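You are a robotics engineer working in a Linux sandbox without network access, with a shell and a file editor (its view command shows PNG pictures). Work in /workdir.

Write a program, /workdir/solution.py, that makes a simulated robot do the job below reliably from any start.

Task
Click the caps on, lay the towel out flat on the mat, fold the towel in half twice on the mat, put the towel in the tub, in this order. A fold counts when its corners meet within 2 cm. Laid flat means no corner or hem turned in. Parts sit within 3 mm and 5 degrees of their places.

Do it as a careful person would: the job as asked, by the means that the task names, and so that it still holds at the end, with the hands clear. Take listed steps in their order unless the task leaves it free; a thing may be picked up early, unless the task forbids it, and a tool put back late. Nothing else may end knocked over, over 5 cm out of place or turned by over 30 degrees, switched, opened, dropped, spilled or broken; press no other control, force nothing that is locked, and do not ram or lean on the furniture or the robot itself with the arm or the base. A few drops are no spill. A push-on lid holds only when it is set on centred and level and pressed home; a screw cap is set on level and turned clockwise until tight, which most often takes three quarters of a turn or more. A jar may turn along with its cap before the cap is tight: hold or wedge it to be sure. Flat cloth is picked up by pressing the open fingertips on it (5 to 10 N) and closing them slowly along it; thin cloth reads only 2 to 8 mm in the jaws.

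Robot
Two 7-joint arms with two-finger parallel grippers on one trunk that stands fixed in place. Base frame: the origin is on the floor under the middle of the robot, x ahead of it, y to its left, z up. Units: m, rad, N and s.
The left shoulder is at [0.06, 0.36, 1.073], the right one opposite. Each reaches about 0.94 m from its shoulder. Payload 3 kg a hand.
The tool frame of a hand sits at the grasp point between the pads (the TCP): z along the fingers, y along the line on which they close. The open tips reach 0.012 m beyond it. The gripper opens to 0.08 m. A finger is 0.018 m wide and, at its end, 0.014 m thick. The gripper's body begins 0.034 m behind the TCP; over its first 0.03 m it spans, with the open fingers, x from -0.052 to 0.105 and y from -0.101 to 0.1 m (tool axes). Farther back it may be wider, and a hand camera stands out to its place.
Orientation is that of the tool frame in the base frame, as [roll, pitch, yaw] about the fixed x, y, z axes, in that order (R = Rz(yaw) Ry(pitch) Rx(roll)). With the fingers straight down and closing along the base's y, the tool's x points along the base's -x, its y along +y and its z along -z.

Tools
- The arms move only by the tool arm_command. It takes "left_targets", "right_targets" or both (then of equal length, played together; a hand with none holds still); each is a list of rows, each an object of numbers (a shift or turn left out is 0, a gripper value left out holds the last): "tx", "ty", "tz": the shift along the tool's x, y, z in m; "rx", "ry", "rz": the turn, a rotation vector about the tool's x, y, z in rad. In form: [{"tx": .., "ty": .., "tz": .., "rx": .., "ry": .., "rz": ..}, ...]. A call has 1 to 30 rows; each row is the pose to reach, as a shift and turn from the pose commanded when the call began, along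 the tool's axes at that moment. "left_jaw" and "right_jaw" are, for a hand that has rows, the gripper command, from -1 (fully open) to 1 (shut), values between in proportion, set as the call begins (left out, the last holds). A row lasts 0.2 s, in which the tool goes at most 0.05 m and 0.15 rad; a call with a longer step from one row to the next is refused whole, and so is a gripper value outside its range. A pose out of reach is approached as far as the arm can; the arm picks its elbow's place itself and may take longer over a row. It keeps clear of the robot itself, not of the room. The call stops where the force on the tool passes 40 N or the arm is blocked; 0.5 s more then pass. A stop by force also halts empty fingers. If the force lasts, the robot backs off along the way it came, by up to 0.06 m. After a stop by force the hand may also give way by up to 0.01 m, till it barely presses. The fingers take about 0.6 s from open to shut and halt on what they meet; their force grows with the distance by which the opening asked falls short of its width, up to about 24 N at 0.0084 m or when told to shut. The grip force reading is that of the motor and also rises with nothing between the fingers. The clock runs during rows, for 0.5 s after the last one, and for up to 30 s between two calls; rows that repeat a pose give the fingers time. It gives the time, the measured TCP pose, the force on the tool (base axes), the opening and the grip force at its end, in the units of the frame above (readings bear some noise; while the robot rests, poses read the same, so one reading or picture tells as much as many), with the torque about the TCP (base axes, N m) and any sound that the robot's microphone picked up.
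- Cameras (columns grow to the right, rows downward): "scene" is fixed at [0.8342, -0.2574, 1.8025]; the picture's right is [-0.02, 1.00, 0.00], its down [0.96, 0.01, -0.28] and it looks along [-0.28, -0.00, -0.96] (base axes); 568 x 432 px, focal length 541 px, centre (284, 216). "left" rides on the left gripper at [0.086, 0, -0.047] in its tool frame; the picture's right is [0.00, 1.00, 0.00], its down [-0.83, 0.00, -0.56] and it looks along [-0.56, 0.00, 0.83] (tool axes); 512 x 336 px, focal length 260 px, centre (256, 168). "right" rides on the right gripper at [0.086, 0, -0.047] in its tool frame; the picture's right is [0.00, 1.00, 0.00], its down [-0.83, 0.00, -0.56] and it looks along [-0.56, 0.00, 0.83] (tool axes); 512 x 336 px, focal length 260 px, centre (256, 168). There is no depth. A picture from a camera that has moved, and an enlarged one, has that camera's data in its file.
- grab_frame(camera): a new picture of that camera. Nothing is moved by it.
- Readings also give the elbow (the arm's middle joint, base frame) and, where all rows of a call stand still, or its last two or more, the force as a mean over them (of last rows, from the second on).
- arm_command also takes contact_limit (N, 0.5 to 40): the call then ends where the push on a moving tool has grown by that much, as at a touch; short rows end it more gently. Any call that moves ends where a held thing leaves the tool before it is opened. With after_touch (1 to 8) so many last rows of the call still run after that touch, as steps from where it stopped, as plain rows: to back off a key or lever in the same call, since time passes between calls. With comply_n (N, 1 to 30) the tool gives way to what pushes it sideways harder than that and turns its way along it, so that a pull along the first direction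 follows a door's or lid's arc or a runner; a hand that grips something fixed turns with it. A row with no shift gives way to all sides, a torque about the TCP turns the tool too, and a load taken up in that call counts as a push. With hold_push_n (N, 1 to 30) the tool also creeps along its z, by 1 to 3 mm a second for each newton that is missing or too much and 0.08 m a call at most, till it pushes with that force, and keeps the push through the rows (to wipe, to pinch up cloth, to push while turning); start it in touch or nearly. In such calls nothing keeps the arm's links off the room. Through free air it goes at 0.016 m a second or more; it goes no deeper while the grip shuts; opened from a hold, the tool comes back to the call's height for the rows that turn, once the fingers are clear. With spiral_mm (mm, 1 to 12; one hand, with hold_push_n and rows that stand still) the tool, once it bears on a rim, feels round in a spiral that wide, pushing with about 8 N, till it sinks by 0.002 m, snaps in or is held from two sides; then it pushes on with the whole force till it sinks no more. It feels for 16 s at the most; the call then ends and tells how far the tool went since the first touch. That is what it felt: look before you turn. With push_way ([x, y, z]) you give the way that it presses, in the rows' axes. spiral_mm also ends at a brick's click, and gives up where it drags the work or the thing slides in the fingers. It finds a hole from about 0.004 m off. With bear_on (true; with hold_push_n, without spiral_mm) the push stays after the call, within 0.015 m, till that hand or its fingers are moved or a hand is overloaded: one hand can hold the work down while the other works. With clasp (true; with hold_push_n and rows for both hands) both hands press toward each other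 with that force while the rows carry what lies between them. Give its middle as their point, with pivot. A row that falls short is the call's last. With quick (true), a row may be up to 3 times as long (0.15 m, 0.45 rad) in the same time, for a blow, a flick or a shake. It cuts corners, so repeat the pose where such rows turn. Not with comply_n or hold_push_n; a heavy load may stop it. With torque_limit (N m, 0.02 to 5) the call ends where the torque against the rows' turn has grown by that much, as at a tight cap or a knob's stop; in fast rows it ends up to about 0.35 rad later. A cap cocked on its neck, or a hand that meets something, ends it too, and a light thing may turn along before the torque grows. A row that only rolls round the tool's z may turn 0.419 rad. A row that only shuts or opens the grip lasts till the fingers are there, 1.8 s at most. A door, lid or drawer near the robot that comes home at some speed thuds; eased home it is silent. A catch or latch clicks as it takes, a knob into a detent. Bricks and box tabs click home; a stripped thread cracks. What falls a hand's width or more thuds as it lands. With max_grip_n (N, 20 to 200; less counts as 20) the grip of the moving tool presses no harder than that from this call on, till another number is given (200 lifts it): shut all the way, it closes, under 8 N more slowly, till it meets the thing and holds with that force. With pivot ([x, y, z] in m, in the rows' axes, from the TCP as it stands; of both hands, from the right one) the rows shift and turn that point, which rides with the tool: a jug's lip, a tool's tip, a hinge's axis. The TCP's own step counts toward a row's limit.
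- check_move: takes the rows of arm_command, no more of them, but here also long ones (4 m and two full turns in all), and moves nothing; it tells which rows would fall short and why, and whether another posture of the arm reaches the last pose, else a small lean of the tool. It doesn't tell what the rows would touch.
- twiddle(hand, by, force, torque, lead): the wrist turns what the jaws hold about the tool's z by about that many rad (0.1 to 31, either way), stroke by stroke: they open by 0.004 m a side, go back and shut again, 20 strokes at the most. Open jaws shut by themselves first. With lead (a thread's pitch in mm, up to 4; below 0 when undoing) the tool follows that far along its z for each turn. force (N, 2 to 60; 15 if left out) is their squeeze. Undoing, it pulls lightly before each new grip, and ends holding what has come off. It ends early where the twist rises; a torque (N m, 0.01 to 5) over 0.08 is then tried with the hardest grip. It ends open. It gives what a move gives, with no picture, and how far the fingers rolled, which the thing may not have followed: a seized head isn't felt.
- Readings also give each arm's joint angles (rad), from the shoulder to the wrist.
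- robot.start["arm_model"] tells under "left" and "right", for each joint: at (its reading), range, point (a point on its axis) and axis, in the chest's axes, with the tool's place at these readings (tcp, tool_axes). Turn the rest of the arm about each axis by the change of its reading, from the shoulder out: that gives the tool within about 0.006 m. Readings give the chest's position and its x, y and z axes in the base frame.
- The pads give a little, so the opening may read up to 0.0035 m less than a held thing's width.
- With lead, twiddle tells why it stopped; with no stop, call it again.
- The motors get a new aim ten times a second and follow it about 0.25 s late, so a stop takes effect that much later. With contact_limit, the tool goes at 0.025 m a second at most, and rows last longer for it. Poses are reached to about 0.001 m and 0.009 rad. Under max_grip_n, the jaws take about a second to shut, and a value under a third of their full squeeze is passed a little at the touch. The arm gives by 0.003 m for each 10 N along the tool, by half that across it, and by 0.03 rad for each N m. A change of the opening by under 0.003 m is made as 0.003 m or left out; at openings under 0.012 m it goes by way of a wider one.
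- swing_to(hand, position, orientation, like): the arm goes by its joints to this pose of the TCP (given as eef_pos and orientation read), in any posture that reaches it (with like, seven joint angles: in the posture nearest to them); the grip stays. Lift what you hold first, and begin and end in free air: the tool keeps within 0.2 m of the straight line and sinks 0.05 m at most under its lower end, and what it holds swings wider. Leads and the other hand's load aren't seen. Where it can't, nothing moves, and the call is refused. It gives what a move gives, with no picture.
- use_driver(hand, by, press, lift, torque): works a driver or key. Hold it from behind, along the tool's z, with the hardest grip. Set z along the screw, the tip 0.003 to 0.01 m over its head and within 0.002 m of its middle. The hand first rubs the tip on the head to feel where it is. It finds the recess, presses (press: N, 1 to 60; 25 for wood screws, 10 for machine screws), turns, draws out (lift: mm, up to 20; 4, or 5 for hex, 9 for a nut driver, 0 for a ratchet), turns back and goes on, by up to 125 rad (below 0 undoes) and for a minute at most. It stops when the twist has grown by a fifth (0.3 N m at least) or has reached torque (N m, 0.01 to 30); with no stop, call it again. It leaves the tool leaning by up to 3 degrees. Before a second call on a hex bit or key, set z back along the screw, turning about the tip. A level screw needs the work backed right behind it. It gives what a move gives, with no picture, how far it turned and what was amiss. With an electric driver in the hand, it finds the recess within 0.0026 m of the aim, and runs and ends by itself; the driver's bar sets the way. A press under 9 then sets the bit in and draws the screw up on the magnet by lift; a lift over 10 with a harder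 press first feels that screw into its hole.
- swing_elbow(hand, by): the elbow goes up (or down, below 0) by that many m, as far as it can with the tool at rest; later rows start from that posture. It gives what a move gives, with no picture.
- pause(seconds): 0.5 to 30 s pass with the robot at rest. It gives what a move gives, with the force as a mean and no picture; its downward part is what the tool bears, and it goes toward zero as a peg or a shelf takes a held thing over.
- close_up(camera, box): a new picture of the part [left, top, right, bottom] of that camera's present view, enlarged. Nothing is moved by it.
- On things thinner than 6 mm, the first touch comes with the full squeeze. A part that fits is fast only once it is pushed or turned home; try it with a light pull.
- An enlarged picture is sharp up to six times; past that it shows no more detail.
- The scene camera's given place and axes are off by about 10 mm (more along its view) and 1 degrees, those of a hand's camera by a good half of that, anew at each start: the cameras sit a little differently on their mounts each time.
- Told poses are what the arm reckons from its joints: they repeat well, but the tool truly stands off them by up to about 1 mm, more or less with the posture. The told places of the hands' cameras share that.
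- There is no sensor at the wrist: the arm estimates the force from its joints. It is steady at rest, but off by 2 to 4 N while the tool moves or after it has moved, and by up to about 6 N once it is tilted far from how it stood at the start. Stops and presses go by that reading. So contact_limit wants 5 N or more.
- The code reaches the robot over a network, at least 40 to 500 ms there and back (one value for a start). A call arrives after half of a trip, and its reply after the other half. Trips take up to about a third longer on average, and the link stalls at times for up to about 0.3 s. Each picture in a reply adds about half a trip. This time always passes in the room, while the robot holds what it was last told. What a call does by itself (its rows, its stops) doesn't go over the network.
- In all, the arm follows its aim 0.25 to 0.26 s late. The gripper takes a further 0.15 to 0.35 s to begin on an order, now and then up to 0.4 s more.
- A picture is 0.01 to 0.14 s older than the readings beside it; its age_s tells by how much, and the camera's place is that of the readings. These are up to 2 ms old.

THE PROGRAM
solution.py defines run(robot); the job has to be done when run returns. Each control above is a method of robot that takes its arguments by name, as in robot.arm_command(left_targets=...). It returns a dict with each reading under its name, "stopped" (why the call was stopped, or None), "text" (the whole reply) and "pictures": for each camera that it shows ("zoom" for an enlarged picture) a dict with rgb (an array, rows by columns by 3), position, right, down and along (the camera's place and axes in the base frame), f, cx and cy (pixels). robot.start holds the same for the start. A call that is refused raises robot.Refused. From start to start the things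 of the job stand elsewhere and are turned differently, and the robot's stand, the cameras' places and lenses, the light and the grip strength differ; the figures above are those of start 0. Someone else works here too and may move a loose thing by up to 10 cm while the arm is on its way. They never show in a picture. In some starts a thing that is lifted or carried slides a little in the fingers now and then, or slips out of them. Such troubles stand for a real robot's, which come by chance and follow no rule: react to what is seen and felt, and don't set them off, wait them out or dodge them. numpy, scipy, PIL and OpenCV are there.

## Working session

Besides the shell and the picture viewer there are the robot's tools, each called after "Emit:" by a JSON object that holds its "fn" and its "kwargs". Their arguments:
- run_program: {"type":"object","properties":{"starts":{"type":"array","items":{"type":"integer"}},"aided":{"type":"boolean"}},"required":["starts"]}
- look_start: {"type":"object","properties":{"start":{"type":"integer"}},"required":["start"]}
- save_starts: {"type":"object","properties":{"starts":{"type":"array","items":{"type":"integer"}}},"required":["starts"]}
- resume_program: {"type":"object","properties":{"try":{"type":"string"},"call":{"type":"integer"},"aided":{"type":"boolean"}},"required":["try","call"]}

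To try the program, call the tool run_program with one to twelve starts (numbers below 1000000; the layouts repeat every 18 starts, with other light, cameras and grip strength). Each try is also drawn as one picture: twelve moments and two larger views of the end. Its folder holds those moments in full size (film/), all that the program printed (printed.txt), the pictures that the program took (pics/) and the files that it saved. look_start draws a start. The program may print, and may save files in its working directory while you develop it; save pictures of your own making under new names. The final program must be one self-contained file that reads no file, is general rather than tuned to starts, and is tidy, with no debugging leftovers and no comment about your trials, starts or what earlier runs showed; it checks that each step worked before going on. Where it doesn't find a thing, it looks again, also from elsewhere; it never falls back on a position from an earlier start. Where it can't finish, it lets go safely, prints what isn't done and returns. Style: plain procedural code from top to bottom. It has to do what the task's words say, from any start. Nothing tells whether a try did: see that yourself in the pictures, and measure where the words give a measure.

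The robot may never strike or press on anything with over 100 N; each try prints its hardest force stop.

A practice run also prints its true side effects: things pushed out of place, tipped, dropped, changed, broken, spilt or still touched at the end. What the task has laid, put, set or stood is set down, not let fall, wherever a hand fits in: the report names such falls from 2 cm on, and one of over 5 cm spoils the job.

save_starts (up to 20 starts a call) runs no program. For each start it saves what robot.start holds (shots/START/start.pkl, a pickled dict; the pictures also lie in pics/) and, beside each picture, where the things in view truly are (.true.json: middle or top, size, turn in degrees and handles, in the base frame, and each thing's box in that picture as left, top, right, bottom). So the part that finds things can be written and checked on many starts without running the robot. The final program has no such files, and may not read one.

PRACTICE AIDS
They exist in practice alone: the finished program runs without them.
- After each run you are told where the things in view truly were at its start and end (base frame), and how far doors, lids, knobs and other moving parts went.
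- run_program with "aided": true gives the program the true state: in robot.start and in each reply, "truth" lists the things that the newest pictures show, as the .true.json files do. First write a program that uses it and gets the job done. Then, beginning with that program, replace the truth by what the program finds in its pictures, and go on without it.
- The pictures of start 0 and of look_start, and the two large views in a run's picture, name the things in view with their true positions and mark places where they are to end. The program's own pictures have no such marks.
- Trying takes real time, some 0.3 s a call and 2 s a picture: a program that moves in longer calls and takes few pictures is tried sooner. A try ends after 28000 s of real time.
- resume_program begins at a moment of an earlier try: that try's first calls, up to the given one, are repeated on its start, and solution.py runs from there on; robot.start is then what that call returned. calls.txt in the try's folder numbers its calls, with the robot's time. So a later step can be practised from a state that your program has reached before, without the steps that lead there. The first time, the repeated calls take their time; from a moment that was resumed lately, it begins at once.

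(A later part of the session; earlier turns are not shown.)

```bash
cd /workdir && grep -E "room|ROOM|tight|ODD|POSTURE" runs/093_*/notes.txt | cut -c1-200 | grep -v "room 1 " | head -70
```

```text
runs/093_start0/notes.txt:[72 132s] ODD row 7 (right hand): the force on the tool passed its limit at 40 
runs/093_start0/notes.txt:[73 134s] ODD row 4 (right hand): the force on the tool passed its limit at 40 
runs/093_start0/notes.txt:[74 136s] ODD row 2 (right hand): the force on the tool passed its limit at 40 
runs/093_start0/notes.txt:[180 316s] NO ROOM -0.004037
runs/093_start1/notes.txt:[63 112s] POSTURE [0.51 0.04 0.03 1.98 0.15 1.38 0.49] [0.38 0.04 0.15 1.99 0.15 1.37 0.49]
runs/093_start1/notes.txt:[74 131s] ODD row 5 (right hand): the force on the tool passed its limit at 40 
runs/093_start1/notes.txt:[75 133s] ODD row 4 (right hand): the force on the tool passed its limit at 40 
runs/093_start1/notes.txt:[76 134s] ODD row 3 (right hand): the force on the tool passed its limit at 40 
runs/093_start1/notes.txt:[77 135s] ODD row 3 (right hand): the force on the tool passed its limit at 40 
runs/093_start1/notes.txt:[81 140s] ODD row 3 (right hand): the force on the tool passed its limit at 40 
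runs/093_start1/notes.txt:[83 142s] ODD row 1 (right hand): the force on the tool passed its limit at 40 
runs/093_start1/notes.txt:[89 157s] POSTURE [0.49 0.07 0.04 2.   0.15 1.34 0.48] [0.31 0.07 0.22 1.99 0.14 1.34 0.49]
runs/093_start1/notes.txt:[92 161s] POSTURE [ 0.28 -0.11 -0.01  2.2   0.08  1.33  0.23] [ 0.17 -0.11  0.09  2.2   0.09  1.34  0.22]
runs/093_start1/notes.txt:[103 179s] ODD row 6 (left hand): the force on the tool passed its limit at 40  
runs/093_start1/notes.txt:[104 181s] ODD row 3 (left hand): the force on the tool passed its limit at 40  
runs/093_start1/notes.txt:[121 205s] POSTURE [0.5  0.04 0.03 1.98 0.15 1.38 0.48] [0.38 0.05 0.16 1.98 0.14 1.38 0.49]
runs/093_start1/notes.txt:[134 222s] ODD row 1 (right hand): the force on the tool passed its limit at 40 
runs/093_start1/notes.txt:[188 323s] POSTURE [ 0.64 -0.01  0.01  2.1   0.19  1.3   0.58] [ 0.5  -0.01  0.15  2.1   0.19  1.29  0.58]
runs/093_start10/notes.txt:[132 262s] ODD  ['left hand out of reach, approached as far as the arm can: row 3 (row 3: the arm is stret
runs/093_start10/notes.txt:[141 280s] POSTURE [0.24 0.02 0.01 2.06 0.07 1.36 0.23] [0.07 0.01 0.19 2.06 0.07 1.35 0.23]
runs/093_start10/notes.txt:[189 363s] NO ROOM -0.004037
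runs/093_start10/notes.txt:[199 385s] ODD row 3 (left hand): the held thing left the tool; the commanded p 
runs/093_start11/notes.txt:[20 34s] POSTURE [0.29 0.15 0.02 1.88 0.09 1.39 0.29] [0.2  0.15 0.13 1.88 0.08 1.38 0.3 ]
runs/093_start11/notes.txt:[87 154s] POSTURE [0.12 0.06 0.01 2.   0.04 1.38 0.12] [ 0.27  0.06 -0.14  2.    0.05  1.38  0.12]
runs/093_start11/notes.txt:[98 175s] ODD row 7 (right hand): the force on the tool passed its limit at 40 
runs/093_start11/notes.txt:[99 177s] ODD row 3 (right hand): the force on the tool passed its limit at 40 
runs/093_start11/notes.txt:[100 179s] ODD row 2 (right hand): the force on the tool passed its limit at 40 
runs/093_start11/notes.txt:[101 180s] ODD row 2 (right hand): the force on the tool passed its limit at 40 
runs/093_start11/notes.txt:[143 252s] POSTURE [ 0.46 -0.02  0.    2.11  0.13  1.33  0.41] [ 0.3  -0.02  0.16  2.11  0.14  1.33  0.41]
runs/093_start11/notes.txt:[179 310s] POSTURE [0.5  0.03 0.03 2.04 0.15 1.33 0.47] [0.34 0.03 0.19 2.04 0.14 1.33 0.47]
runs/093_start11/notes.txt:[185 317s] POSTURE [ 0.51 -0.    0.01  2.04  0.15  1.37  0.47] [ 0.32 -0.    0.19  2.04  0.15  1.37  0.46]
runs/093_start12/notes.txt:[183 368s] NO ROOM -0.004036
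runs/093_start13/notes.txt:[69 121s] POSTURE [ 0.32 -0.05 -0.    2.86 -0.    0.33 -0.42] [ 0.22 -0.05  0.11  2.86  0.01  0.34 -0.43]
runs/093_start13/notes.txt:[72 125s] ODD row 2 (right hand): the force on the tool passed its limit at 40 
runs/093_start13/notes.txt:[73 126s] ODD row 1 (right hand): the force on the tool passed its limit at 40 
runs/093_start13/notes.txt:[76 136s] ODD row 11 (right hand): the force on the tool passed its limit at 4 
runs/093_start13/notes.txt:[77 139s] ODD row 2 (right hand): the force on the tool passed its limit at 40 
runs/093_start13/notes.txt:[78 140s] ODD row 1 (right hand): the force on the tool passed its limit at 40 
runs/093_start13/notes.txt:[116 196s] POSTURE [ 0.29 -0.06 -0.01  2.15  0.08  1.34  0.25] [ 0.41 -0.06 -0.13  2.15  0.08  1.34  0.25]
runs/093_start13/notes.txt:[145 241s] POSTURE [ 0.61 -0.07 -0.02  2.17  0.17  1.3   0.52] [ 0.49 -0.08  0.1   2.17  0.17  1.3   0.52]
runs/093_start13/notes.txt:[177 283s] ODD row 3 (right hand): the force on the tool passed its limit at 40 
runs/093_start13/notes.txt:[191 311s] POSTURE [ 0.64 -0.01  0.01  2.09  0.19  1.3   0.58] [ 0.52 -0.01  0.13  2.09  0.18  1.3   0.58]
runs/093_start13/notes.txt:[197 318s] NO ROOM -0.004036
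runs/093_start13/notes.txt:[213 351s] ODD  ["left hand out of reach, approached as far as the arm can: row 4 (row 4: the arm would me
runs/093_start14/notes.txt:[78 159s] ODD row 8 (right hand): the force on the tool passed its limit at 40 
runs/093_start14/notes.txt:[79 161s] ODD row 6 (right hand): the force on the tool passed its limit at 40 
runs/093_start14/notes.txt:[81 165s] ODD row 1 (right hand): the force on the tool passed its limit at 40 
runs/093_start14/notes.txt:[120 242s] POSTURE [0.13 0.06 0.01 2.   0.04 1.38 0.12] [ 0.24  0.06 -0.1   2.    0.05  1.37  0.12]
runs/093_start14/notes.txt:[149 299s] POSTURE [ 0.46 -0.02  0.    2.11  0.13  1.33  0.41] [ 0.33 -0.03  0.13  2.11  0.14  1.32  0.4 ]
runs/093_start14/notes.txt:[185 378s] POSTURE [0.5  0.03 0.03 2.04 0.15 1.33 0.47] [0.27 0.04 0.26 2.04 0.14 1.33 0.48]
runs/093_start14/notes.txt:[191 387s] NO ROOM -0.004037
runs/093_start14/notes.txt:[201 411s] ODD row 3 (left hand): the held thing left the tool; the commanded p 
runs/093_start17/notes.txt:[71 146s] ODD row 7 (right hand): the force on the tool passed its limit at 40 
runs/093_start17/notes.txt:[72 148s] ODD row 5 (right hand): the force on the tool passed its limit at 40 
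runs/093_start17/notes.txt:[73 150s] ODD row 5 (right hand): the force on the tool passed its limit at 40 
runs/093_start2/notes.txt:[125 222s] POSTURE [ 0.29 -0.08 -0.01  2.17  0.08  1.34  0.24] [ 0.4  -0.08 -0.12  2.17  0.07  1.33  0.25]
runs/093_start2/notes.txt:[141 250s] POSTURE [ 0.28 -0.05 -0.01  2.14  0.08  1.34  0.24] [ 0.4  -0.06 -0.13  2.15  0.07  1.34  0.24]
runs/093_start2/notes.txt:[156 271s] POSTURE [ 1.57  0.04 -1.24  2.75 -0.46  0.32 -1.61] [ 1.32  0.03 -1.    2.74 -0.51  0.33 -1.57]
runs/093_start2/notes.txt:[219 378s] ODD row 2 (right hand): the force on the tool passed its limit at 40 
runs/093_start2/notes.txt:[221 381s] ODD row 1 (right hand): the force on the tool passed its limit at 40 
runs/093_start2/notes.txt:[243 417s] ODD row 1 (right hand): the force on the tool passed its limit at 40 
runs/093_start2/notes.txt:[257 439s] POSTURE [ 0.63 -0.05 -0.02  2.15  0.18  1.3   0.55] [ 0.48 -0.05  0.14  2.15  0.18  1.3   0.54]
runs/093_start5/notes.txt:[23 42s] POSTURE [0.22 0.1  0.02 1.95 0.07 1.38 0.22] [0.12 0.1  0.13 1.95 0.06 1.38 0.23]
runs/093_start5/notes.txt:[90 164s] POSTURE [ 0.39 -0.06 -0.01  2.09  0.11  1.38  0.35] [ 0.29 -0.05  0.09  2.09  0.12  1.38  0.34]
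runs/093_start5/notes.txt:[173 306s] POSTURE [0.25 0.08 0.03 2.19 0.14 1.4  0.22] [0.12 0.08 0.17 2.19 0.14 1.4  0.23]
runs/093_start5/notes.txt:[185 321s] NO ROOM -0.00995
runs/093_start6/notes.txt:[80 155s] ODD row 8 (right hand): the force on the tool passed its limit at 40 
runs/093_start6/notes.txt:[81 157s] ODD row 2 (right hand): the force on the tool passed its limit at 40 
runs/093_start6/notes.txt:[82 158s] ODD row 3 (right hand): the force on the tool passed its limit at 40 
runs/093_start6/notes.txt:[83 160s] ODD row 2 (right hand): the force on the tool passed its limit at 40 
```

Emit:
{"fn": "run_program", "kwargs": {"starts": [0,1,5,6,8,10,11,12,13,14,17,4], "aided": true}}

```text
start 0: the program ran to its end; ended at 642 s after 370 calls; force stops 10, the hardest at 40 N; side effects: none; picture: runs/094_start0/film.png
truly, at the start (base frame, m): glue manifold middle [0.608, -0.524, 0.763], turned 174.0 degrees; yellow port cap middle [0.719, -0.497, 0.749], turned -79.0 degrees; yellow port cap middle [0.585, -0.6, 0.749], turned -129.0 degrees; yellow port cap middle [0.468, -0.465, 0.749], turned 120.0 degrees; yellow port cap middle [0.453, -0.558, 0.749], turned -37.0 degrees; towel middle [0.77, 0.027, 0.756], its own corners [[0.745, 0.028, 0.741], [0.714, -0.04, 0.756], [0.729, 0.003, 0.777], [0.832, 0.138, 0.741]], 28% lying open; mat top [0.64, -0.255, 0.741], turned -90.0 degrees; tub middle [0.54, 0.07, 0.765], turned -90.0 degrees; burnt screen middle [0.89, -0.095, 0.765], turned -90.0 degrees; new screen middle [0.875, -0.155, 0.765], turned -90.0 degrees; screen retainer middle [0.92, -0.035, 0.745], turned -90.0 degrees
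truly, at the end (base frame, m): glue manifold middle [0.608, -0.524, 0.763], turned 174.0 degrees; yellow port cap middle [0.719, -0.497, 0.749], turned -79.0 degrees; yellow port cap middle [0.585, -0.6, 0.749], turned -129.0 degrees; yellow port cap middle [0.468, -0.465, 0.749], turned 120.0 degrees; yellow port cap middle [0.453, -0.558, 0.749], turned -37.0 degrees; towel middle [0.636, -0.232, 0.744], its own corners [[0.5, -0.389, 0.742], [0.793, -0.36, 0.742], [0.759, -0.069, 0.748], [0.482, -0.117, 0.743]], 93% lying open; mat top [0.64, -0.255, 0.741], turned -90.0 degrees; tub top [0.54, 0.07, 0.744], turned -90.0 degrees; tub middle [0.54, 0.07, 0.765], turned -90.0 degrees

start 1: the program ran to its end; ended at 525 s after 300 calls; force stops 8, the hardest at 40 N; side effects: none; picture: runs/094_start1/film.png
truly, at the start (base frame, m): glue manifold middle [0.603, -0.413, 0.763], turned -91.0 degrees; yellow port cap middle [0.523, -0.399, 0.749], turned -16.0 degrees; yellow port cap middle [0.415, -0.439, 0.749], turned 48.0 degrees; yellow port cap middle [0.362, -0.449, 0.749], turned -148.0 degrees; yellow port cap middle [0.371, -0.409, 0.749], turned 178.0 degrees; towel middle [0.683, 0.158, 0.756], its own corners [[0.659, 0.152, 0.741], [0.666, 0.093, 0.78], [0.669, 0.089, 0.774], [0.68, 0.276, 0.741]], 28% lying open; mat top [0.54, -0.155, 0.741], turned -90.0 degrees; tub top [0.44, 0.17, 0.744], turned -90.0 degrees; tub middle [0.44, 0.17, 0.765], turned -90.0 degrees; scrap tray middle [0.72, -0.425, 0.755], turned -90.0 degrees; filter bell middle [0.785, -0.295, 0.777], turned -90.0 degrees; black thumb nut middle [0.815, -0.36, 0.749], turned -90.0 degrees; rubber stamp middle [0.49, 0.455, 0.918], turned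 -90.0 degrees; burnt screen middle [0.79, 0.005, 0.765], turned -90.0 degrees; new screen middle [0.775, -0.055, 0.765], turned -90.0 degrees; test record slip middle [0.375, 0.44, 0.881], its own corners [[0.325, 0.474, 0.88], [0.325, 0.406, 0.881], [0.425, 0.406, 0.88], [0.425, 0.474, 0.88]], 100% lying open
truly, at the end (base frame, m): glue manifold middle [0.603, -0.413, 0.763], turned -91.0 degrees; yellow port cap middle [0.523, -0.399, 0.749], turned -16.0 degrees; yellow port cap middle [0.415, -0.439, 0.749], turned 48.0 degrees; yellow port cap middle [0.362, -0.449, 0.749], turned -148.0 degrees; yellow port cap middle [0.371, -0.409, 0.749], turned 178.0 degrees; towel middle [0.439, 0.165, 0.748], its own corners [[0.368, 0.095, 0.751], [0.368, 0.094, 0.749], [0.365, 0.095, 0.748], [0.364, 0.106, 0.745]], 26% lying open; mat top [0.54, -0.155, 0.741], turned -90.0 degrees; tub top [0.44, 0.17, 0.744], turned -90.0 degrees; test record slip middle [0.375, 0.44, 0.881], its own corners [[0.325, 0.474, 0.88], [0.325, 0.406, 0.881], [0.425, 0.406, 0.88], [0.425, 0.474, 0.88]], 100% lying open; rubber stamp middle [0.49, 0.455, 0.918], turned -90.0 degrees; scrap tray middle [0.72, -0.425, 0.755], turned -90.0 degrees; tub middle [0.44, 0.17, 0.765], turned -90.0 degrees; filter bell middle [0.785, -0.295, 0.777], turned -90.0 degrees

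start 5: the program ran to its end; ended at 641 s after 360 calls; force stops 11, the hardest at 40 N; side effects: none; picture: runs/094_start5/film.png
truly, at the start (base frame, m): glue manifold middle [0.558, -0.52, 0.763], turned 146.0 degrees; yellow port cap middle [0.441, -0.486, 0.749], turned 22.0 degrees; yellow port cap middle [0.448, -0.55, 0.749], turned -56.0 degrees; yellow port cap middle [0.367, -0.464, 0.749], turned -34.0 degrees; yellow port cap middle [0.37, -0.515, 0.749], turned 44.0 degrees; towel middle [0.698, 0.085, 0.755], its own corners [[0.678, 0.092, 0.741], [0.652, 0.017, 0.745], [0.658, 0.039, 0.749], [0.776, 0.183, 0.741]], 29% lying open; mat top [0.54, -0.255, 0.741], turned -90.0 degrees; tub top [0.44, 0.07, 0.744], turned -90.0 degrees; new screen middle [0.775, -0.155, 0.765], turned -90.0 degrees; burnt screen middle [0.79, -0.095, 0.765], turned -90.0 degrees; tub middle [0.44, 0.07, 0.765], turned -90.0 degrees; screen retainer middle [0.82, -0.035, 0.745], turned -90.0 degrees; glue filter base middle [0.795, -0.27, 0.803], turned -90.0 degrees; filter bell middle [0.785, -0.395, 0.777], turned -90.0 degrees
truly, at the end (base frame, m): glue manifold middle [0.558, -0.52, 0.763], turned 146.0 degrees; yellow port cap middle [0.441, -0.486, 0.749], turned 22.0 degrees; yellow port cap middle [0.448, -0.55, 0.749], turned -56.0 degrees; yellow port cap middle [0.367, -0.464, 0.749], turned -34.0 degrees; yellow port cap middle [0.37, -0.515, 0.749], turned 44.0 degrees; towel middle [0.501, -0.277, 0.742], its own corners [[0.637, -0.43, 0.749], [0.346, -0.413, 0.748], [0.361, -0.125, 0.749], [0.65, -0.142, 0.755]], 100% lying open; mat top [0.54, -0.255, 0.741], turned -90.0 degrees; tub top [0.44, 0.07, 0.744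], turned -90.0 degrees; test record slip middle [0.375, 0.34, 0.881], its own corners [[0.325, 0.374, 0.88], [0.325, 0.306, 0.881], [0.425, 0.306, 0.88], [0.425, 0.374, 0.88]], 100% lying open; rubber stamp middle [0.49, 0.355, 0.918], turned -90.0 degrees; test record slip middle [0.379, 0.412, 0.881], its own corners [[0.329, 0.446, 0.88], [0.329, 0.378, 0.88], [0.429, 0.378, 0.88], [0.429, 0.446, 0.88]], 100% lying open; ink pad middle [0.485, 0.455, 0.886], turned -88.0 degrees; bronze bush middle [0.59, 0.435, 0.912], slid to 0.0 (shut 0.0, open 0.01); stem guide block middle [0.59, 0.435, 0.895], turned -96.0 degrees; tub middle [0.44, 0.07, 0.765], turned -90.0 degrees; filter bell middle [0.785, -0.395, 0.777], turned -90.0 degrees
truly, parts that move: bronze bush slides from 0 (shut) to 10 (open) mm: 0 at the start, 0 to 0 on the way, 0 at the end

start 6: the program ran to its end; ended at 605 s after 306 calls; force stops 10, the hardest at 40 N; side effects: none; picture: runs/094_start6/film.png
truly, at the start (base frame, m): glue manifold middle [0.509, -0.645, 0.763], turned -156.0 degrees; yellow port cap middle [0.399, -0.646, 0.749], turned 127.0 degrees; yellow port cap middle [0.591, -0.726, 0.749], turned -78.0 degrees; yellow port cap middle [0.301, -0.748, 0.749], turned 177.0 degrees; yellow port cap middle [0.512, -0.74, 0.749], turned -138.0 degrees; towel middle [0.624, -0.042, 0.755], its own corners [[0.601, -0.036, 0.741], [0.562, -0.103, 0.748], [0.595, -0.05, 0.765], [0.691, 0.048, 0.741]], 28% lying open; mat top [0.49, -0.405, 0.741], turned -90.0 degrees; tub top [0.39, -0.08, 0.744], turned -90.0 degrees; tub middle [0.39, -0.08, 0.765], turned -90.0 degrees; burnt screen middle [0.74, -0.245, 0.765], turned -90.0 degrees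; screen retainer middle [0.77, -0.185, 0.745], turned -90.0 degrees; new screen middle [0.725, -0.305, 0.765], turned -90.0 degrees; test record slip middle [0.329, 0.262, 0.881], its own corners [[0.279, 0.296, 0.88], [0.279, 0.228, 0.88], [0.379, 0.228, 0.88], [0.379, 0.296, 0.88]], 100% lying open
truly, at the end (base frame, m): glue manifold middle [0.509, -0.645, 0.763], turned -156.0 degrees; yellow port cap middle [0.399, -0.646, 0.749], turned 127.0 degrees; yellow port cap middle [0.591, -0.726, 0.749], turned -78.0 degrees; yellow port cap middle [0.512, -0.74, 0.749], turned -138.0 degrees; towel middle [0.399, -0.078, 0.748], its own corners [[0.343, -0.156, 0.753], [0.343, -0.157, 0.747], [0.329, -0.155, 0.748], [0.327, -0.146, 0.745]], 27% lying open; mat top [0.49, -0.405, 0.741], turned -90.0 degrees; tub top [0.39, -0.08, 0.744], turned -90.0 degrees; rubber stamp middle [0.44, 0.205, 0.918], turned -90.0 degrees; test record slip middle [0.325, 0.19, 0.881], its own corners [[0.275, 0.224, 0.88], [0.275, 0.156, 0.881], [0.375, 0.156, 0.88], [0.375, 0.224, 0.88]], 100% lying open; test record slip middle [0.329, 0.262, 0.881], its own corners [[0.279, 0.296, 0.88], [0.279, 0.228, 0.88], [0.379, 0.228, 0.88], [0.379, 0.296, 0.88]], 100% lying open; scrap tray middle [0.67, -0.675, 0.755], turned -90.0 degrees; filter bell middle [0.735, -0.545, 0.777], turned -90.0 degrees; tub middle [0.39, -0.08, 0.765], turned -90.0 degrees; black thumb nut middle [0.765, -0.61, 0.749], turned -90.0 degrees; glue filter base middle [0.745, -0.42, 0.803], turned -90.0 degrees

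start 8: the program ran to its end; ended at 278 s after 134 calls; force stops 2, the hardest at 40 N; side effects: none; picture: runs/094_start8/film.png
truly, at the start (base frame, m): glue manifold middle [0.451, -0.539, 0.763], turned -9.0 degrees; yellow port cap middle [0.357, -0.612, 0.749], turned 35.0 degrees; yellow port cap middle [0.571, -0.567, 0.749], turned 46.0 degrees; yellow port cap middle [0.414, -0.646, 0.749], turned 119.0 degrees; yellow port cap middle [0.546, -0.642, 0.749], turned 9.0 degrees; towel middle [0.588, -0.02, 0.755], its own corners [[0.57, -0.016, 0.741], [0.535, -0.076, 0.755], [0.553, -0.078, 0.753], [0.633, 0.084, 0.741]], 28% lying open; mat top [0.49, -0.305, 0.741], turned -90.0 degrees; tub top [0.39, 0.02, 0.744], turned -90.0 degrees; tub middle [0.39, 0.02, 0.765], turned -90.0 degrees; rubber stamp middle [0.44, 0.305, 0.918], turned -90.0 degrees; scrap tray middle [0.67, -0.575, 0.755], turned -90.0 degrees; burnt screen middle [0.74, -0.145, 0.765], turned -90.0 degrees; filter bell middle [0.735, -0.445, 0.777], turned -90.0 degrees; new screen middle [0.725, -0.205, 0.765], turned -90.0 degrees; test record slip middle [0.325, 0.29, 0.881], its own corners [[0.275, 0.324, 0.88], [0.275, 0.256, 0.881], [0.375, 0.256, 0.88], [0.375, 0.324, 0.88]], 100% lying open; screen retainer middle [0.77, -0.085, 0.745], turned -90.0 degrees
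truly, at the end (base frame, m): glue manifold middle [0.451, -0.539, 0.763], turned -9.0 degrees; yellow port cap middle [0.571, -0.567, 0.749], turned 46.0 degrees; yellow port cap middle [0.414, -0.646, 0.749], turned 119.0 degrees; yellow port cap middle [0.546, -0.642, 0.749], turned 9.0 degrees; towel middle [0.469, -0.306, 0.742], its own corners [[0.328, -0.444, 0.757], [0.613, -0.456, 0.743], [0.613, -0.16, 0.742], [0.321, -0.165, 0.743]], 99% lying open; mat top [0.49, -0.305, 0.741], turned -90.0 degrees; tub top [0.39, 0.02, 0.744], turned -90.0 degrees; tub middle [0.39, 0.02, 0.765], turned -90.0 degrees; new screen middle [0.725, -0.205, 0.765], turned -90.0 degrees; filter bell middle [0.735, -0.445, 0.777], turned -90.0 degrees; scrap tray middle [0.67, -0.575, 0.755], turned -90.0 degrees; burnt screen middle [0.74, -0.145, 0.765], turned -90.0 degrees; glue filter base middle [0.745, -0.32, 0.803], turned -90.0 degrees; screen retainer middle [0.77, -0.085, 0.745], turned -90.0 degrees; black thumb nut middle [0.765, -0.51, 0.749], turned -90.0 degrees

start 10: the program ran to its end; ended at 579 s after 297 calls; force stops 3, the hardest at 40 N; side effects: none; picture: runs/094_start10/film.png
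truly, at the start (base frame, m): glue manifold middle [0.615, -0.501, 0.764], turned -143.0 degrees; yellow port cap middle [0.693, -0.644, 0.749], turned -116.0 degrees; yellow port cap middle [0.513, -0.521, 0.749], turned -1.0 degrees; yellow port cap middle [0.472, -0.533, 0.749], turned -5.0 degrees; yellow port cap middle [0.595, -0.611, 0.749], turned 43.0 degrees; towel middle [0.743, -0.022, 0.755], its own corners [[0.722, -0.019, 0.741], [0.71, -0.094, 0.744], [0.711, -0.079, 0.749], [0.802, 0.087, 0.741]], 29% lying open; mat top [0.64, -0.305, 0.741], turned -90.0 degrees; tub top [0.54, 0.02, 0.744], turned -90.0 degrees; tub middle [0.54, 0.02, 0.765], turned -90.0 degrees; test record slip middle [0.475, 0.29, 0.881], its own corners [[0.425, 0.324, 0.88], [0.425, 0.256, 0.881], [0.525, 0.256, 0.88], [0.525, 0.324, 0.88]], 100% lying open
truly, at the end (base frame, m): glue manifold middle [0.615, -0.502, 0.764], turned -144.0 degrees; yellow port cap middle [0.693, -0.644, 0.749], turned -116.0 degrees; yellow port cap middle [0.513, -0.521, 0.749], turned -1.0 degrees; yellow port cap middle [0.472, -0.533, 0.749], turned -5.0 degrees; yellow port cap middle [0.595, -0.611, 0.749], turned 43.0 degrees; towel middle [0.54, 0.015, 0.748], its own corners [[0.472, -0.058, 0.752], [0.468, -0.056, 0.746], [0.467, -0.054, 0.745], [0.465, -0.044, 0.745]], 27% lying open; mat top [0.64, -0.305, 0.741], turned -90.0 degrees; tub top [0.54, 0.02, 0.744], turned -90.0 degrees; test record slip middle [0.475, 0.29, 0.881], its own corners [[0.425, 0.324, 0.88], [0.425, 0.256, 0.881], [0.525, 0.256, 0.88], [0.525, 0.324, 0.88]], 100% lying open; tub middle [0.54, 0.02, 0.765], turned -90.0 degrees

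start 11: the program ran to its end; ended at 496 s after 294 calls; force stops 7, the hardest at 40 N; side effects: none; picture: runs/094_start11/film.png
truly, at the start (base frame, m): glue manifold middle [0.615, -0.455, 0.763], turned 180.0 degrees; yellow port cap middle [0.508, -0.468, 0.749], turned 63.0 degrees; yellow port cap middle [0.428, -0.509, 0.749], turned -159.0 degrees; yellow port cap middle [0.672, -0.406, 0.749], turned -114.0 degrees; yellow port cap middle [0.582, -0.528, 0.749], turned 164.0 degrees; towel middle [0.732, 0.121, 0.756], its own corners [[0.71, 0.115, 0.741], [0.7, 0.067, 0.757], [0.713, 0.048, 0.754], [0.735, 0.238, 0.741]], 28% lying open; mat top [0.59, -0.205, 0.741], turned -90.0 degrees; tub top [0.49, 0.12, 0.744], turned -90.0 degrees; tub middle [0.49, 0.12, 0.765], turned -90.0 degrees; test record slip middle [0.425, 0.39, 0.881], its own corners [[0.375, 0.424, 0.88], [0.375, 0.356, 0.881], [0.475, 0.356, 0.88], [0.475, 0.424, 0.88]], 100% lying open; scrap tray middle [0.77, -0.475, 0.755], turned -90.0 degrees; filter bell middle [0.835, -0.345, 0.777], turned -90.0 degrees
truly, at the end (base frame, m): glue manifold middle [0.615, -0.455, 0.763], turned 180.0 degrees; yellow port cap middle [0.508, -0.468, 0.749], turned 63.0 degrees; yellow port cap middle [0.428, -0.509, 0.749], turned -159.0 degrees; yellow port cap middle [0.672, -0.406, 0.749], turned -114.0 degrees; yellow port cap middle [0.582, -0.528, 0.749], turned 164.0 degrees; towel middle [0.503, 0.105, 0.75], its own corners [[0.421, 0.043, 0.747], [0.478, 0.024, 0.778], [0.476, 0.024, 0.771], [0.424, 0.044, 0.746]], 29% lying open; mat top [0.59, -0.205, 0.741], turned -90.0 degrees; tub top [0.49, 0.12, 0.744], turned -90.0 degrees; tub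 middle [0.49, 0.12, 0.765], turned -90.0 degrees; scrap tray middle [0.77, -0.475, 0.755], turned -90.0 degrees

start 12: the program ran to its end; ended at 640 s after 329 calls; force stops 1, the hardest at 40 N; side effects: shop towel is still touched; picture: runs/094_start12/film.png
truly, at the start (base frame, m): glue manifold middle [0.667, -0.472, 0.764], turned 106.0 degrees; yellow port cap middle [0.513, -0.61, 0.749], turned 20.0 degrees; yellow port cap middle [0.471, -0.577, 0.749], turned -159.0 degrees; yellow port cap middle [0.721, -0.607, 0.749], turned 66.0 degrees; yellow port cap middle [0.465, -0.48, 0.749], turned 127.0 degrees; towel middle [0.771, 0.09, 0.756], its own corners [[0.751, 0.094, 0.741], [0.723, 0.029, 0.75], [0.724, 0.036, 0.754], [0.812, 0.195, 0.741]], 26% lying open; mat top [0.64, -0.255, 0.741], turned -90.0 degrees; tub top [0.54, 0.07, 0.744], turned -90.0 degrees; tub middle [0.54, 0.07, 0.765], turned -90.0 degrees; burnt screen middle [0.89, -0.095, 0.765], turned -90.0 degrees; test record slip middle [0.475, 0.34, 0.881], its own corners [[0.425, 0.374, 0.88], [0.425, 0.306, 0.881], [0.525, 0.306, 0.88], [0.525, 0.374, 0.88]], 100% lying open; new screen middle [0.875, -0.155, 0.765], turned -90.0 degrees; screen retainer middle [0.92, -0.035, 0.745], turned -90.0 degrees; test record slip middle [0.479, 0.412, 0.881], its own corners [[0.429, 0.446, 0.88], [0.429, 0.378, 0.88], [0.529, 0.378, 0.88], [0.529, 0.446, 0.88]], 100% lying open; scrap tray middle [0.82, -0.525, 0.755], turned -90.0 degrees
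truly, at the end (base frame, m): glue manifold middle [0.667, -0.472, 0.764], turned 106.0 degrees; yellow port cap middle [0.513, -0.61, 0.749], turned 20.0 degrees; yellow port cap middle [0.471, -0.577, 0.749], turned -159.0 degrees; yellow port cap middle [0.721, -0.607, 0.749], turned 66.0 degrees; yellow port cap middle [0.465, -0.48, 0.749], turned 127.0 degrees; towel middle [0.564, -0.23, 0.746], its own corners [[0.494, -0.299, 0.745], [0.498, -0.306, 0.743], [0.494, -0.3, 0.742], [0.491, -0.282, 0.743]], 24% lying open; mat top [0.64, -0.255, 0.741], turned -90.0 degrees; tub top [0.54, 0.071, 0.744], turned -90.0 degrees; tub middle [0.54, 0.071, 0.765], turned -90.0 degrees; new screen middle [0.875, -0.155, 0.765], turned -90.0 degrees; burnt screen middle [0.89, -0.095, 0.765], turned -90.0 degrees; glue filter base middle [0.895, -0.27, 0.803], turned -90.0 degrees; screen retainer middle [0.92, -0.035, 0.745], turned -90.0 degrees; filter bell middle [0.885, -0.395, 0.777], turned -90.0 degrees; scrap tray middle [0.82, -0.525, 0.755], turned -90.0 degrees; black thumb nut middle [0.915, -0.46, 0.749], turned -90.0 degrees

start 13: the program ran to its end; ended at 640 s after 378 calls; force stops 4, the hardest at 40 N; side effects: shop towel is still touched; picture: runs/094_start13/film.png
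truly, at the start (base frame, m): glue manifold middle [0.59, -0.35, 0.764], turned -138.0 degrees; yellow port cap middle [0.32, -0.457, 0.749], turned -133.0 degrees; yellow port cap middle [0.409, -0.379, 0.749], turned -95.0 degrees; yellow port cap middle [0.572, -0.497, 0.749], turned -169.0 degrees; yellow port cap middle [0.487, -0.389, 0.749], turned -4.0 degrees; towel middle [0.668, 0.179, 0.756], its own corners [[0.645, 0.176, 0.741], [0.628, 0.117, 0.767], [0.646, 0.11, 0.758], [0.714, 0.3, 0.741]], 31% lying open; mat top [0.54, -0.155, 0.741], turned -90.0 degrees; tub top [0.44, 0.17, 0.744], turned -90.0 degrees; burnt screen middle [0.79, 0.005, 0.765], turned -90.0 degrees; new screen middle [0.775, -0.055, 0.765], turned -90.0 degrees; scrap tray middle [0.72, -0.425, 0.755], turned -90.0 degrees; tub middle [0.44, 0.17, 0.765], turned -90.0 degrees; screen retainer middle [0.82, 0.065, 0.745], turned -90.0 degrees; glue filter base middle [0.795, -0.17, 0.803], turned -90.0 degrees; filter bell middle [0.785, -0.295, 0.777], turned -90.0 degrees
truly, at the end (base frame, m): glue manifold middle [0.59, -0.35, 0.764], turned -138.0 degrees; yellow port cap middle [0.32, -0.457, 0.749], turned -133.0 degrees; yellow port cap middle [0.409, -0.379, 0.749], turned -95.0 degrees; yellow port cap middle [0.572, -0.497, 0.749], turned -169.0 degrees; yellow port cap middle [0.487, -0.389, 0.749], turned -4.0 degrees; towel middle [0.449, 0.169, 0.748], its own corners [[0.4, 0.093, 0.75], [0.392, 0.092, 0.748], [0.377, 0.094, 0.753], [0.375, 0.1, 0.748]], 27% lying open; mat top [0.54, -0.155, 0.741], turned -90.0 degrees; tub top [0.44, 0.17, 0.744], turned -90.0 degrees; tub middle [0.44, 0.17, 0.765], turned -90.0 degrees; test record slip middle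 [0.375, 0.44, 0.881], its own corners [[0.325, 0.474, 0.88], [0.325, 0.406, 0.881], [0.425, 0.406, 0.88], [0.425, 0.474, 0.88]], 100% lying open; rubber stamp middle [0.49, 0.455, 0.918], turned -90.0 degrees; scrap tray middle [0.72, -0.425, 0.755], turned -90.0 degrees; burnt screen middle [0.79, 0.005, 0.765], turned -90.0 degrees; new screen middle [0.775, -0.055, 0.765], turned -90.0 degrees; filter bell middle [0.785, -0.295, 0.777], turned -90.0 degrees; screen retainer middle [0.82, 0.065, 0.745], turned -90.0 degrees
truly, parts that move: press lever turns from 0 (shut) to 105 (open) degrees: -0 at the start, -0 to -0 on the way, -0 at the end

start 14: the program ran to its end; ended at 641 s after 321 calls; force stops 3, the hardest at 40 N; side effects: none; picture: runs/094_start14/film.png
truly, at the start (base frame, m): glue manifold middle [0.454, -0.49, 0.763], turned 92.0 degrees; yellow port cap middle [0.579, -0.521, 0.749], turned 92.0 degrees; yellow port cap middle [0.635, -0.436, 0.749], turned -162.0 degrees; yellow port cap middle [0.399, -0.492, 0.749], turned 37.0 degrees; yellow port cap middle [0.587, -0.446, 0.749], turned 100.0 degrees; towel middle [0.733, 0.128, 0.758], its own corners [[0.714, 0.118, 0.741], [0.708, 0.055, 0.756], [0.716, 0.069, 0.768], [0.732, 0.246, 0.741]], 26% lying open; mat top [0.59, -0.205, 0.741], turned -90.0 degrees; tub top [0.49, 0.12, 0.744], turned -90.0 degrees; tub middle [0.49, 0.12, 0.765], turned -90.0 degrees
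truly, at the end (base frame, m): glue manifold middle [0.454, -0.49, 0.763], turned 92.0 degrees; yellow port cap middle [0.579, -0.521, 0.749], turned 92.0 degrees; yellow port cap middle [0.635, -0.436, 0.749], turned -162.0 degrees; yellow port cap middle [0.399, -0.492, 0.749], turned 37.0 degrees; yellow port cap middle [0.587, -0.446, 0.749], turned 100.0 degrees; towel middle [0.511, -0.188, 0.751], its own corners [[0.45, -0.258, 0.746], [0.447, -0.255, 0.743], [0.441, -0.246, 0.744], [0.442, -0.227, 0.742]], 22% lying open; mat top [0.59, -0.205, 0.741], turned -90.0 degrees; tub top [0.49, 0.12, 0.744], turned -90.0 degrees; test record slip middle [0.425, 0.39, 0.881], its own corners [[0.375, 0.424, 0.88], [0.375, 0.356, 0.881], [0.475, 0.356, 0.88], [0.475, 0.424, 0.88]], 100% lying open; test record slip middle [0.429, 0.462, 0.881], its own corners [[0.379, 0.496, 0.88], [0.379, 0.428, 0.88], [0.479, 0.428, 0.88], [0.479, 0.496, 0.88]], 100% lying open; rubber stamp middle [0.54, 0.405, 0.918], turned -90.0 degrees; tub middle [0.49, 0.12, 0.765], turned -90.0 degrees; scrap tray middle [0.77, -0.475, 0.755], turned -90.0 degrees

start 17: the program ran to its end; ended at 580 s after 286 calls; force stops 0; side effects: none; picture: runs/094_start17/film.png
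truly, at the start (base frame, m): glue manifold middle [0.686, -0.446, 0.763], turned -135.0 degrees; yellow port cap middle [0.533, -0.4, 0.749], turned 4.0 degrees; yellow port cap middle [0.457, -0.408, 0.749], turned 148.0 degrees; yellow port cap middle [0.572, -0.359, 0.749], turned -165.0 degrees; yellow port cap middle [0.524, -0.499, 0.749], turned 76.0 degrees; towel middle [0.749, 0.189, 0.756], its own corners [[0.728, 0.186, 0.741], [0.739, 0.105, 0.758], [0.706, 0.155, 0.765], [0.796, 0.308, 0.741]], 28% lying open; mat top [0.64, -0.155, 0.741], turned -90.0 degrees; tub middle [0.54, 0.17, 0.765], turned -90.0 degrees; burnt screen middle [0.89, 0.005, 0.765], turned -90.0 degrees; new screen middle [0.875, -0.055, 0.765], turned -90.0 degrees; screen retainer middle [0.92, 0.065, 0.745], turned -90.0 degrees; glue filter base middle [0.895, -0.17, 0.803], turned -90.0 degrees; filter bell middle [0.885, -0.295, 0.777], turned -90.0 degrees
truly, at the end (base frame, m): glue manifold middle [0.686, -0.446, 0.763], turned -135.0 degrees; yellow port cap middle [0.533, -0.4, 0.749], turned 4.0 degrees; yellow port cap middle [0.457, -0.408, 0.749], turned 148.0 degrees; yellow port cap middle [0.572, -0.359, 0.749], turned -165.0 degrees; yellow port cap middle [0.524, -0.499, 0.749], turned 76.0 degrees; towel middle [0.547, 0.166, 0.748], its own corners [[0.489, 0.091, 0.752], [0.486, 0.09, 0.747], [0.481, 0.092, 0.746], [0.476, 0.099, 0.746]], 26% lying open; mat top [0.64, -0.155, 0.741], turned -90.0 degrees; tub top [0.54, 0.17, 0.744], turned -90.0 degrees; tub middle [0.54, 0.17, 0.765], turned -90.0 degrees

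start 4: the program ran to its end; ended at 641 s after 281 calls; force stops 4, the hardest at 40 N; side effects: none; picture: runs/094_start4/film.png
truly, at the start (base frame, m): glue manifold middle [0.511, -0.686, 0.763], turned -92.0 degrees; yellow port cap middle [0.326, -0.628, 0.749], turned 34.0 degrees; yellow port cap middle [0.4, -0.68, 0.749], turned -173.0 degrees; yellow port cap middle [0.38, -0.747, 0.749], turned 62.0 degrees; yellow port cap middle [0.321, -0.747, 0.749], turned 97.0 degrees; towel middle [0.605, -0.123, 0.755], its own corners [[0.588, -0.118, 0.741], [0.568, -0.193, 0.743], [0.555, -0.166, 0.759], [0.669, -0.017, 0.741]], 28% lying open; mat top [0.49, -0.405, 0.741], turned -90.0 degrees; tub top [0.39, -0.08, 0.744], turned -90.0 degrees; burnt screen middle [0.74, -0.245, 0.765], turned -90.0 degrees; tub middle [0.39, -0.08, 0.765], turned -90.0 degrees; screen retainer middle [0.77, -0.185, 0.745], turned -90.0 degrees; new screen middle [0.725, -0.305, 0.765], turned -90.0 degrees; filter bell middle [0.735, -0.545, 0.777], turned -90.0 degrees; glue filter base middle [0.745, -0.42, 0.803], turned -90.0 degrees; scrap tray middle [0.67, -0.675, 0.755], turned -90.0 degrees
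truly, at the end (base frame, m): glue manifold middle [0.511, -0.686, 0.763], turned -92.0 degrees; yellow port cap middle [0.326, -0.628, 0.749], turned 34.0 degrees; yellow port cap middle [0.4, -0.68, 0.749], turned -173.0 degrees; yellow port cap middle [0.38, -0.747, 0.749], turned 62.0 degrees; yellow port cap middle [0.321, -0.747, 0.749], turned 97.0 degrees; towel middle [0.456, -0.401, 0.744], its own corners [[0.59, -0.255, 0.742], [0.322, -0.27, 0.742], [0.327, -0.547, 0.752], [0.591, -0.537, 0.742]], 89% lying open; mat top [0.49, -0.405, 0.741], turned -90.0 degrees; tub top [0.39, -0.079, 0.744], turned -90.0 degrees; test record slip middle [0.325, 0.19, 0.881], its own corners [[0.275, 0.224, 0.88], [0.275, 0.156, 0.881], [0.375, 0.156, 0.88], [0.375, 0.224, 0.88]], 100% lying open; test record slip middle [0.329, 0.262, 0.881], its own corners [[0.279, 0.296, 0.88], [0.279, 0.228, 0.88], [0.379, 0.228, 0.88], [0.379, 0.296, 0.88]], 100% lying open; new screen middle [0.725, -0.305, 0.765], turned -90.0 degrees; tub middle [0.39, -0.079, 0.765], turned -90.0 degrees; burnt screen middle [0.74, -0.245, 0.765], turned -90.0 degrees; glue filter base middle [0.745, -0.42, 0.803], turned -90.0 degrees; filter bell middle [0.735, -0.545, 0.777], turned -90.0 degrees
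```

```bash
cd /workdir && python3 dev/brief.py runs/094_* | cut -c1-520; python3 dev/t52.py 094; python3 dev/t51.py | tail -9; grep -E "FOLD2|patted|TUB MAX|pat [lr]|BADGRIP|CRASH" runs/094_*/notes.txt | cut -c6-130 | sed 's/notes.txt//'
```

```text
094_start0 one@19 r2.4 aslant@34 hem@55 c.873/t0 c.916/t0 hem@120 c.868/t0 c.904/t0 c.951/t0 c.949/t0 c.963/t0 c.935/t0 c.957/t0 hem@304 c.899/t0 c.921/t0 c.938/t0 cap
094_start1 one@19 r2.5 aslant@34 hem@53 c.965/t0 c1.00/t0 c1.01/t0 FLAT@116z2,4,2,2 o0.2 o1.4 l2.5 r2.5 S(152,297,0.96) b0 b8 b9 l4.0 r6.1 P(150,151,0.94) FOLD216 Sl6.1 Sr2.3 Sl5.8 Sr9.5 Sl5.6 Sr2.9 T(150,150,0.96) TUB12 DONE@298
094_start10 one@22 r2.5 aslant@37 hem@56 c.935/t0 c.980/t0 c1.02/t0 FLAT@122z4,5,2,3 o-1.3 o1.4 l2.5 r2.5 S(152,299,0.96) b0 b12 l4.3 r6.5 P(150,162,0.92) FOLD219 Sl4.7 Sr3.2 Sl5.0 Sr4.0 Sl5.4 Sr4.0 T(150,151,0.97) TUB17 DONE@295
094_start11 one@19 r2.8 aslant@34 hem@54 c.917/t0 c.959/t0 c1.00/t0 FLAT@120z2,2,2,2 o0.1 o-0.8 l2.8 r2.8 S(152,299,0.95) b0 b8 b11 l3.6 r6.0 P(151,151,0.95) FOLD217 Sl8.0 Sr4.4 Sl2.0 Sr4.4 Sl6.2 Sr4.2 T(165,174,0.85) TUB67 DONE@294
094_start12 one@19 r2.2 aslant@34 hem@53 c.910/t0 c.941/t0 c.991/t0 FLAT@114z2,2,2,3 o-0.4 o-1.8 l2.5 r2.5 S(153,296,0.94) b0 b8 b11 l0.4 r4.3 l4.3 P(150,151,0.94) FOLD211 Sl7.6 Sr2.2 Sl2.5 Sr10.4 Sl2.5 Sr6.5 REGRIP22 Sl2.5 Sr2.9 REGRIP24 cap
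094_start13 one@19 r2.4 aslant@34 hem@53 c.946/t0 c.992/t0 c1.00/t0 FLAT@116z2,2,11,2 o3.6 o0.6 l2.4 r2.4 S(154,298,0.95) b0 b6 b9 l4.2 r2.1 P(152,153,0.95) FOLD217 Sl4.9 Sr5.3 Sl5.6 Sr2.4 Sl5.6 Sr2.1 REGRIP33 Sl4.9 Sr2.1 REGRIP31 Sl4.6 Sr2.1 REGRIP28 Sl3.8 Sr3.2 T(151,159,0.92) TUB24 cap
094_start14 one@19 r2.5 aslant@34 hem@53 c.920/t0 c.994/t0 c1.01/t0 FLAT@119z3,2,9,2 o3.2 o-1.6 l2.5 r2.5 S(152,297,0.96) b0 b10 l3.9 r5.6 P(149,154,0.92) FOLD218 Sl5.0 Sr2.2 Sl5.0 Sr2.2 Sl4.6 Sr2.1 REGRIP27 Sl4.3 Sr2.1 REGRIP32 cap
094_start17 one@19 r2.5 aslant@34 hem@54 c.937/t0 c.962/t0 c1.02/t0 FLAT@111z2,5,2,2 o0.1 o0.1 l2.5 r2.5 S(152,298,0.96) b0 b11 l4.7 r5.8 P(148,151,0.95) FOLD215 Sl5.0 Sr2.2 Sl5.0 Sr9.0 Sl5.0 Sr3.2 T(152,160,0.91) TUB16 DONE@284
094_start4 one@19 r0.0 r2.5 aslant@40 CARRY@67 hem@71 one@93 REFUSED@101 one@112 tips@130 None@136 one@157 one@179 one@200 one@222 one@241 r2.2 aslant@256 hem@275 cap
094_start5 one@19 tips@37 bared@47 None@53 one@73 None@78 one@97 None@102 one@124 r2.8 aslant@139 hem@158 c.941/t13 c.963/t12 c1.01/t14 U13 c1.01/t0 c1.01/t0 c1.02/t0 c1.02/t0 cap
094_start6 one@19 r2.6 aslant@34 hem@53 c.949/t0 c.993/t0 c1.00/t0 FLAT@116z3,4,2,2 o-1.8 o-0.6 l0.0 r0.0 l0.0 r7.8 l2.2 S(152,297,0.96) b0 b6 b9 l4.1 r2.2 P(148,151,0.97) FOLD214 Sl5.6 Sr2.2 Sl5.2 Sr3.7 Sl7.0 Sr10.7 T(151,159,0.92) TUB21 DONE@304
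094_start8 one@19 r2.5 aslant@34 hem@53 c.934/t0 c.964/t0 c.993/t0 FLAT@117z17,3,2,3 o0.3 o-3.9 l6.5 r18.9 CARRY@130 FAILED@134
094_start1   v2 19 -> 11 (2D  9) dx [ 2  1  0 -1] dy [ 2  5 -6  2] ['l5.8', 'r9.5']
094_start1   v0 11 -> 12 (2D 12) dx [ 0 -2  0  2] dy [-2 -1  3 -3] ['l5.6', 'r2.9']
094_start10  v2 19 -> 12 (2D  9) dx [11 14 -7 -6] dy [4 1 0 0] ['l4.7', 'r3.2']
094_start10  v0 12 -> 25 (2D 24) dx [ 4  8 -4 -5] dy [-3 -3  5 -2] ['l5.0', 'r4.0']
094_start10  v1 25 -> 17 (2D 15) dx [-2 -8  4  4] dy [2 1 0 0] ['l5.4', 'r4.0']
094_start11  v0 17 ->  9 (2D  9) dx [ 6 -4 -4  8] dy [ 1  4 -4  1] ['l8.0', 'r4.4']
094_start11  v2 14 -> 67 (2D 60) dx [ 35 -18 -17  34] dy [ -5  10   1 -11] ['l6.2', 'r4.2']
094_start13  v2 17 -> 24 (2D 24) dx [ 5 15 -6 -8] dy [ 3  1 -2  1] ['l4.9', 'r5.3']
094_start13  v1 32 -> 24 (2D 24) dx [ 9 -3  1  1] dy [ 3  5 -5 -1] ['l5.6', 'r2.1', 'l4.9', 'r2.1', 'l4.6', 'r2.1', 'l3.8', 'r3.2']
094_start17  v2 19 -> 11 (2D 10) dx [ 2 -1 -1  1] dy [ 3  5 -6  0] ['l5.0', 'r9.0']
094_start17  v0 11 -> 16 (2D 15) dx [ 2  3 -2 -1] dy [ 0 -1  2  0] ['l5.0', 'r3.2']
094_start6   v1 21 -> 28 (2D 27) dx [ 9  6 -2 -5] dy [-2 -1  3 -1] ['l5.2', 'r3.7']
094_start6   v2 28 -> 21 (2D 18) dx [ 0  2 -2  0] dy [ 5  7 -8  0] ['l7.0', 'r10.7']
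093_start8   off [-8.1, -10.5] shear 21 dy -10 -5 3D 24 ['l4.7/5.7', 'r5.6/8.0'] [151. 162.]
094_start1   off [-0.4, -1.0] shear 4 dy -15 -6 3D 16 ['l4.0/7.4', 'r6.1/7.2'] [151. 151.]
094_start10  off [-1.9, 0.4] shear -16 dy -8 -6 3D 19 ['l4.3/4.0', 'r6.5/8.3'] [151. 163.]
094_start11  off [-0.6, -0.6] shear 0 dy -12 -3 3D 17 ['l3.6/3.9', 'r6.0/7.7'] [151. 152.]
094_start12  off [-2.1, 0.5] shear 2 dy -5 -3 3D 11 ['l0.4/3.9', 'r4.3/7.9', 'l4.3/6.2'] [150. 152.]
094_start13  off [-2.0, -2.2] shear -2 dy -14 -6 3D 17 ['l4.2/3.6', 'r2.1/1.9'] [153. 153.]
094_start14  off [-0.9, -0.6] shear 7 dy -14 -8 3D 18 ['l3.9/5.6', 'r5.6/8.4'] [149. 154.]
094_start17  off [-1.3, -1.3] shear 6 dy -11 -6 3D 15 ['l4.7/3.2', 'r5.8/7.6'] [148. 151.]
094_start6   off [-0.8, -1.5] shear -3 dy -13 -4 3D 14 ['l4.1/4.2', 'r2.2/9.9'] [148. 151.]
094_start1/:[190 321s] FOLD2 MAX16 -145,-34,8 -150,-34,5 -152,-28,5 -151,-19,3
094_start1/:[195 329s] pat r z5.7 F6.4 gap0.0 
094_start1/:[196 330s] patted MAX15 -146,-33,7 -150,-34,5 -152,-28,5 -151,-19,2
094_start1/:[218 367s] BADGRIP
094_start1/:[291 512s] TUB MAX12 -172,250,11 -173,249,9 -175,250,8 -176,261,6
094_start1/:[297 521s] pat l z9.0 F5.6 gap0.0 
094_start1/:[298 522s] patted MAX13 -172,250,11 -172,249,9 -175,250,8 -176,261,5
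094_start10/:[187 358s] FOLD2 MAX19 -155,-31,9 -158,-33,2 -139,-27,3 -141,-23,2
094_start10/:[192 367s] pat r z5.5 F4.6 gap0.0 
094_start10/:[193 369s] patted MAX19 -155,-31,7 -158,-33,2 -139,-27,3 -141,-23,2
094_start10/:[288 564s] TUB MAX17 -168,247,13 -172,249,6 -173,250,5 -175,261,5
094_start10/:[294 574s] pat l z9.3 F0.7 gap0.0 
094_start10/:[295 575s] patted MAX17 -168,247,12 -172,249,6 -173,251,5 -175,261,5
094_start11/:[191 317s] FOLD2 MAX17 -145,-33,8 -153,-35,3 -155,-32,2 -143,-21,2
094_start11/:[196 324s] pat r z6.0 F4.3 gap0.0 
094_start11/:[197 325s] patted MAX17 -147,-33,8 -153,-35,3 -155,-32,2 -143,-21,2
094_start11/:[250 418s] BADGRIP
094_start11/:[292 494s] TUB MAX67 -169,249,7 -112,230,38 -114,230,31 -166,250,6
094_start11/:[294 496s] patted MAX67 -169,249,7 -112,230,38 -114,230,31 -166,250,6
094_start12/:[192 372s] FOLD2 MAX11 -148,-26,6 -146,-32,5 -150,-29,4 -149,-21,2
094_start12/:[197 382s] pat r z6.0 F4.0 gap0.0 
094_start12/:[198 383s] patted MAX10 -148,-27,6 -146,-31,5 -150,-29,4 -149,-21,2
094_start12/:[220 424s] BADGRIP
094_start12/:[248 479s] BADGRIP
094_start13/:[187 303s] FOLD2 MAX17 -144,-33,7 -156,-34,7 -147,-28,5 -149,-19,2
094_start13/:[192 310s] pat r z5.9 F2.4 gap0.0 
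094_start13/:[193 312s] patted MAX17 -147,-31,7 -156,-34,6 -147,-28,4 -149,-19,2
094_start13/:[245 403s] BADGRIP
094_start13/:[373 633s] TUB MAX24 -142,250,10 -149,248,9 -163,251,16 -166,256,9
094_start14/:[187 373s] FOLD2 MAX18 -141,-35,11 -144,-36,6 -151,-28,6 -148,-21,2
094_start14/:[192 383s] pat r z5.7 F3.4 gap0.0 
094_start14/:[193 384s] patted MAX16 -141,-35,8 -144,-36,6 -151,-28,6 -148,-21,2
094_start14/:[216 431s] BADGRIP
094_start14/:[243 484s] BADGRIP
094_start17/:[176 364s] FOLD2 MAX15 -140,-32,8 -144,-34,3 -147,-28,2 -149,-21,2
094_start17/:[181 373s] pat r z5.9 F5.2 gap0.0 
094_start17/:[182 374s] patted MAX15 -140,-32,8 -145,-34,3 -147,-28,2 -149,-21,2
094_start17/:[204 416s] BADGRIP
094_start17/:[277 565s] TUB MAX16 -151,245,12 -154,245,7 -159,247,6 -164,254,6
094_start17/:[283 574s] pat l z9.0 F1.6 gap0.0 
094_start17/:[284 576s] patted MAX16 -151,246,12 -154,245,7 -159,247,6 -164,254,6
094_start6/:[198 388s] FOLD2 MAX14 -99,-35,9 -101,-36,2 -97,-32,2 -97,-22,2
094_start6/:[203 397s] pat r z6.1 F2.8 gap0.0 
094_start6/:[204 398s] patted MAX14 -99,-35,8 -101,-36,3 -97,-32,2 -97,-22,2
094_start6/:[227 445s] BADGRIP
094_start6/:[297 590s] TUB MAX21 -147,249,15 -148,248,7 -161,250,8 -163,259,5
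094_start6/:[303 600s] pat l z9.1 F4.6 gap0.0 
094_start6/:[304 602s] patted MAX20 -147,249,13 -147,248,7 -161,250,8 -163,259,5
```

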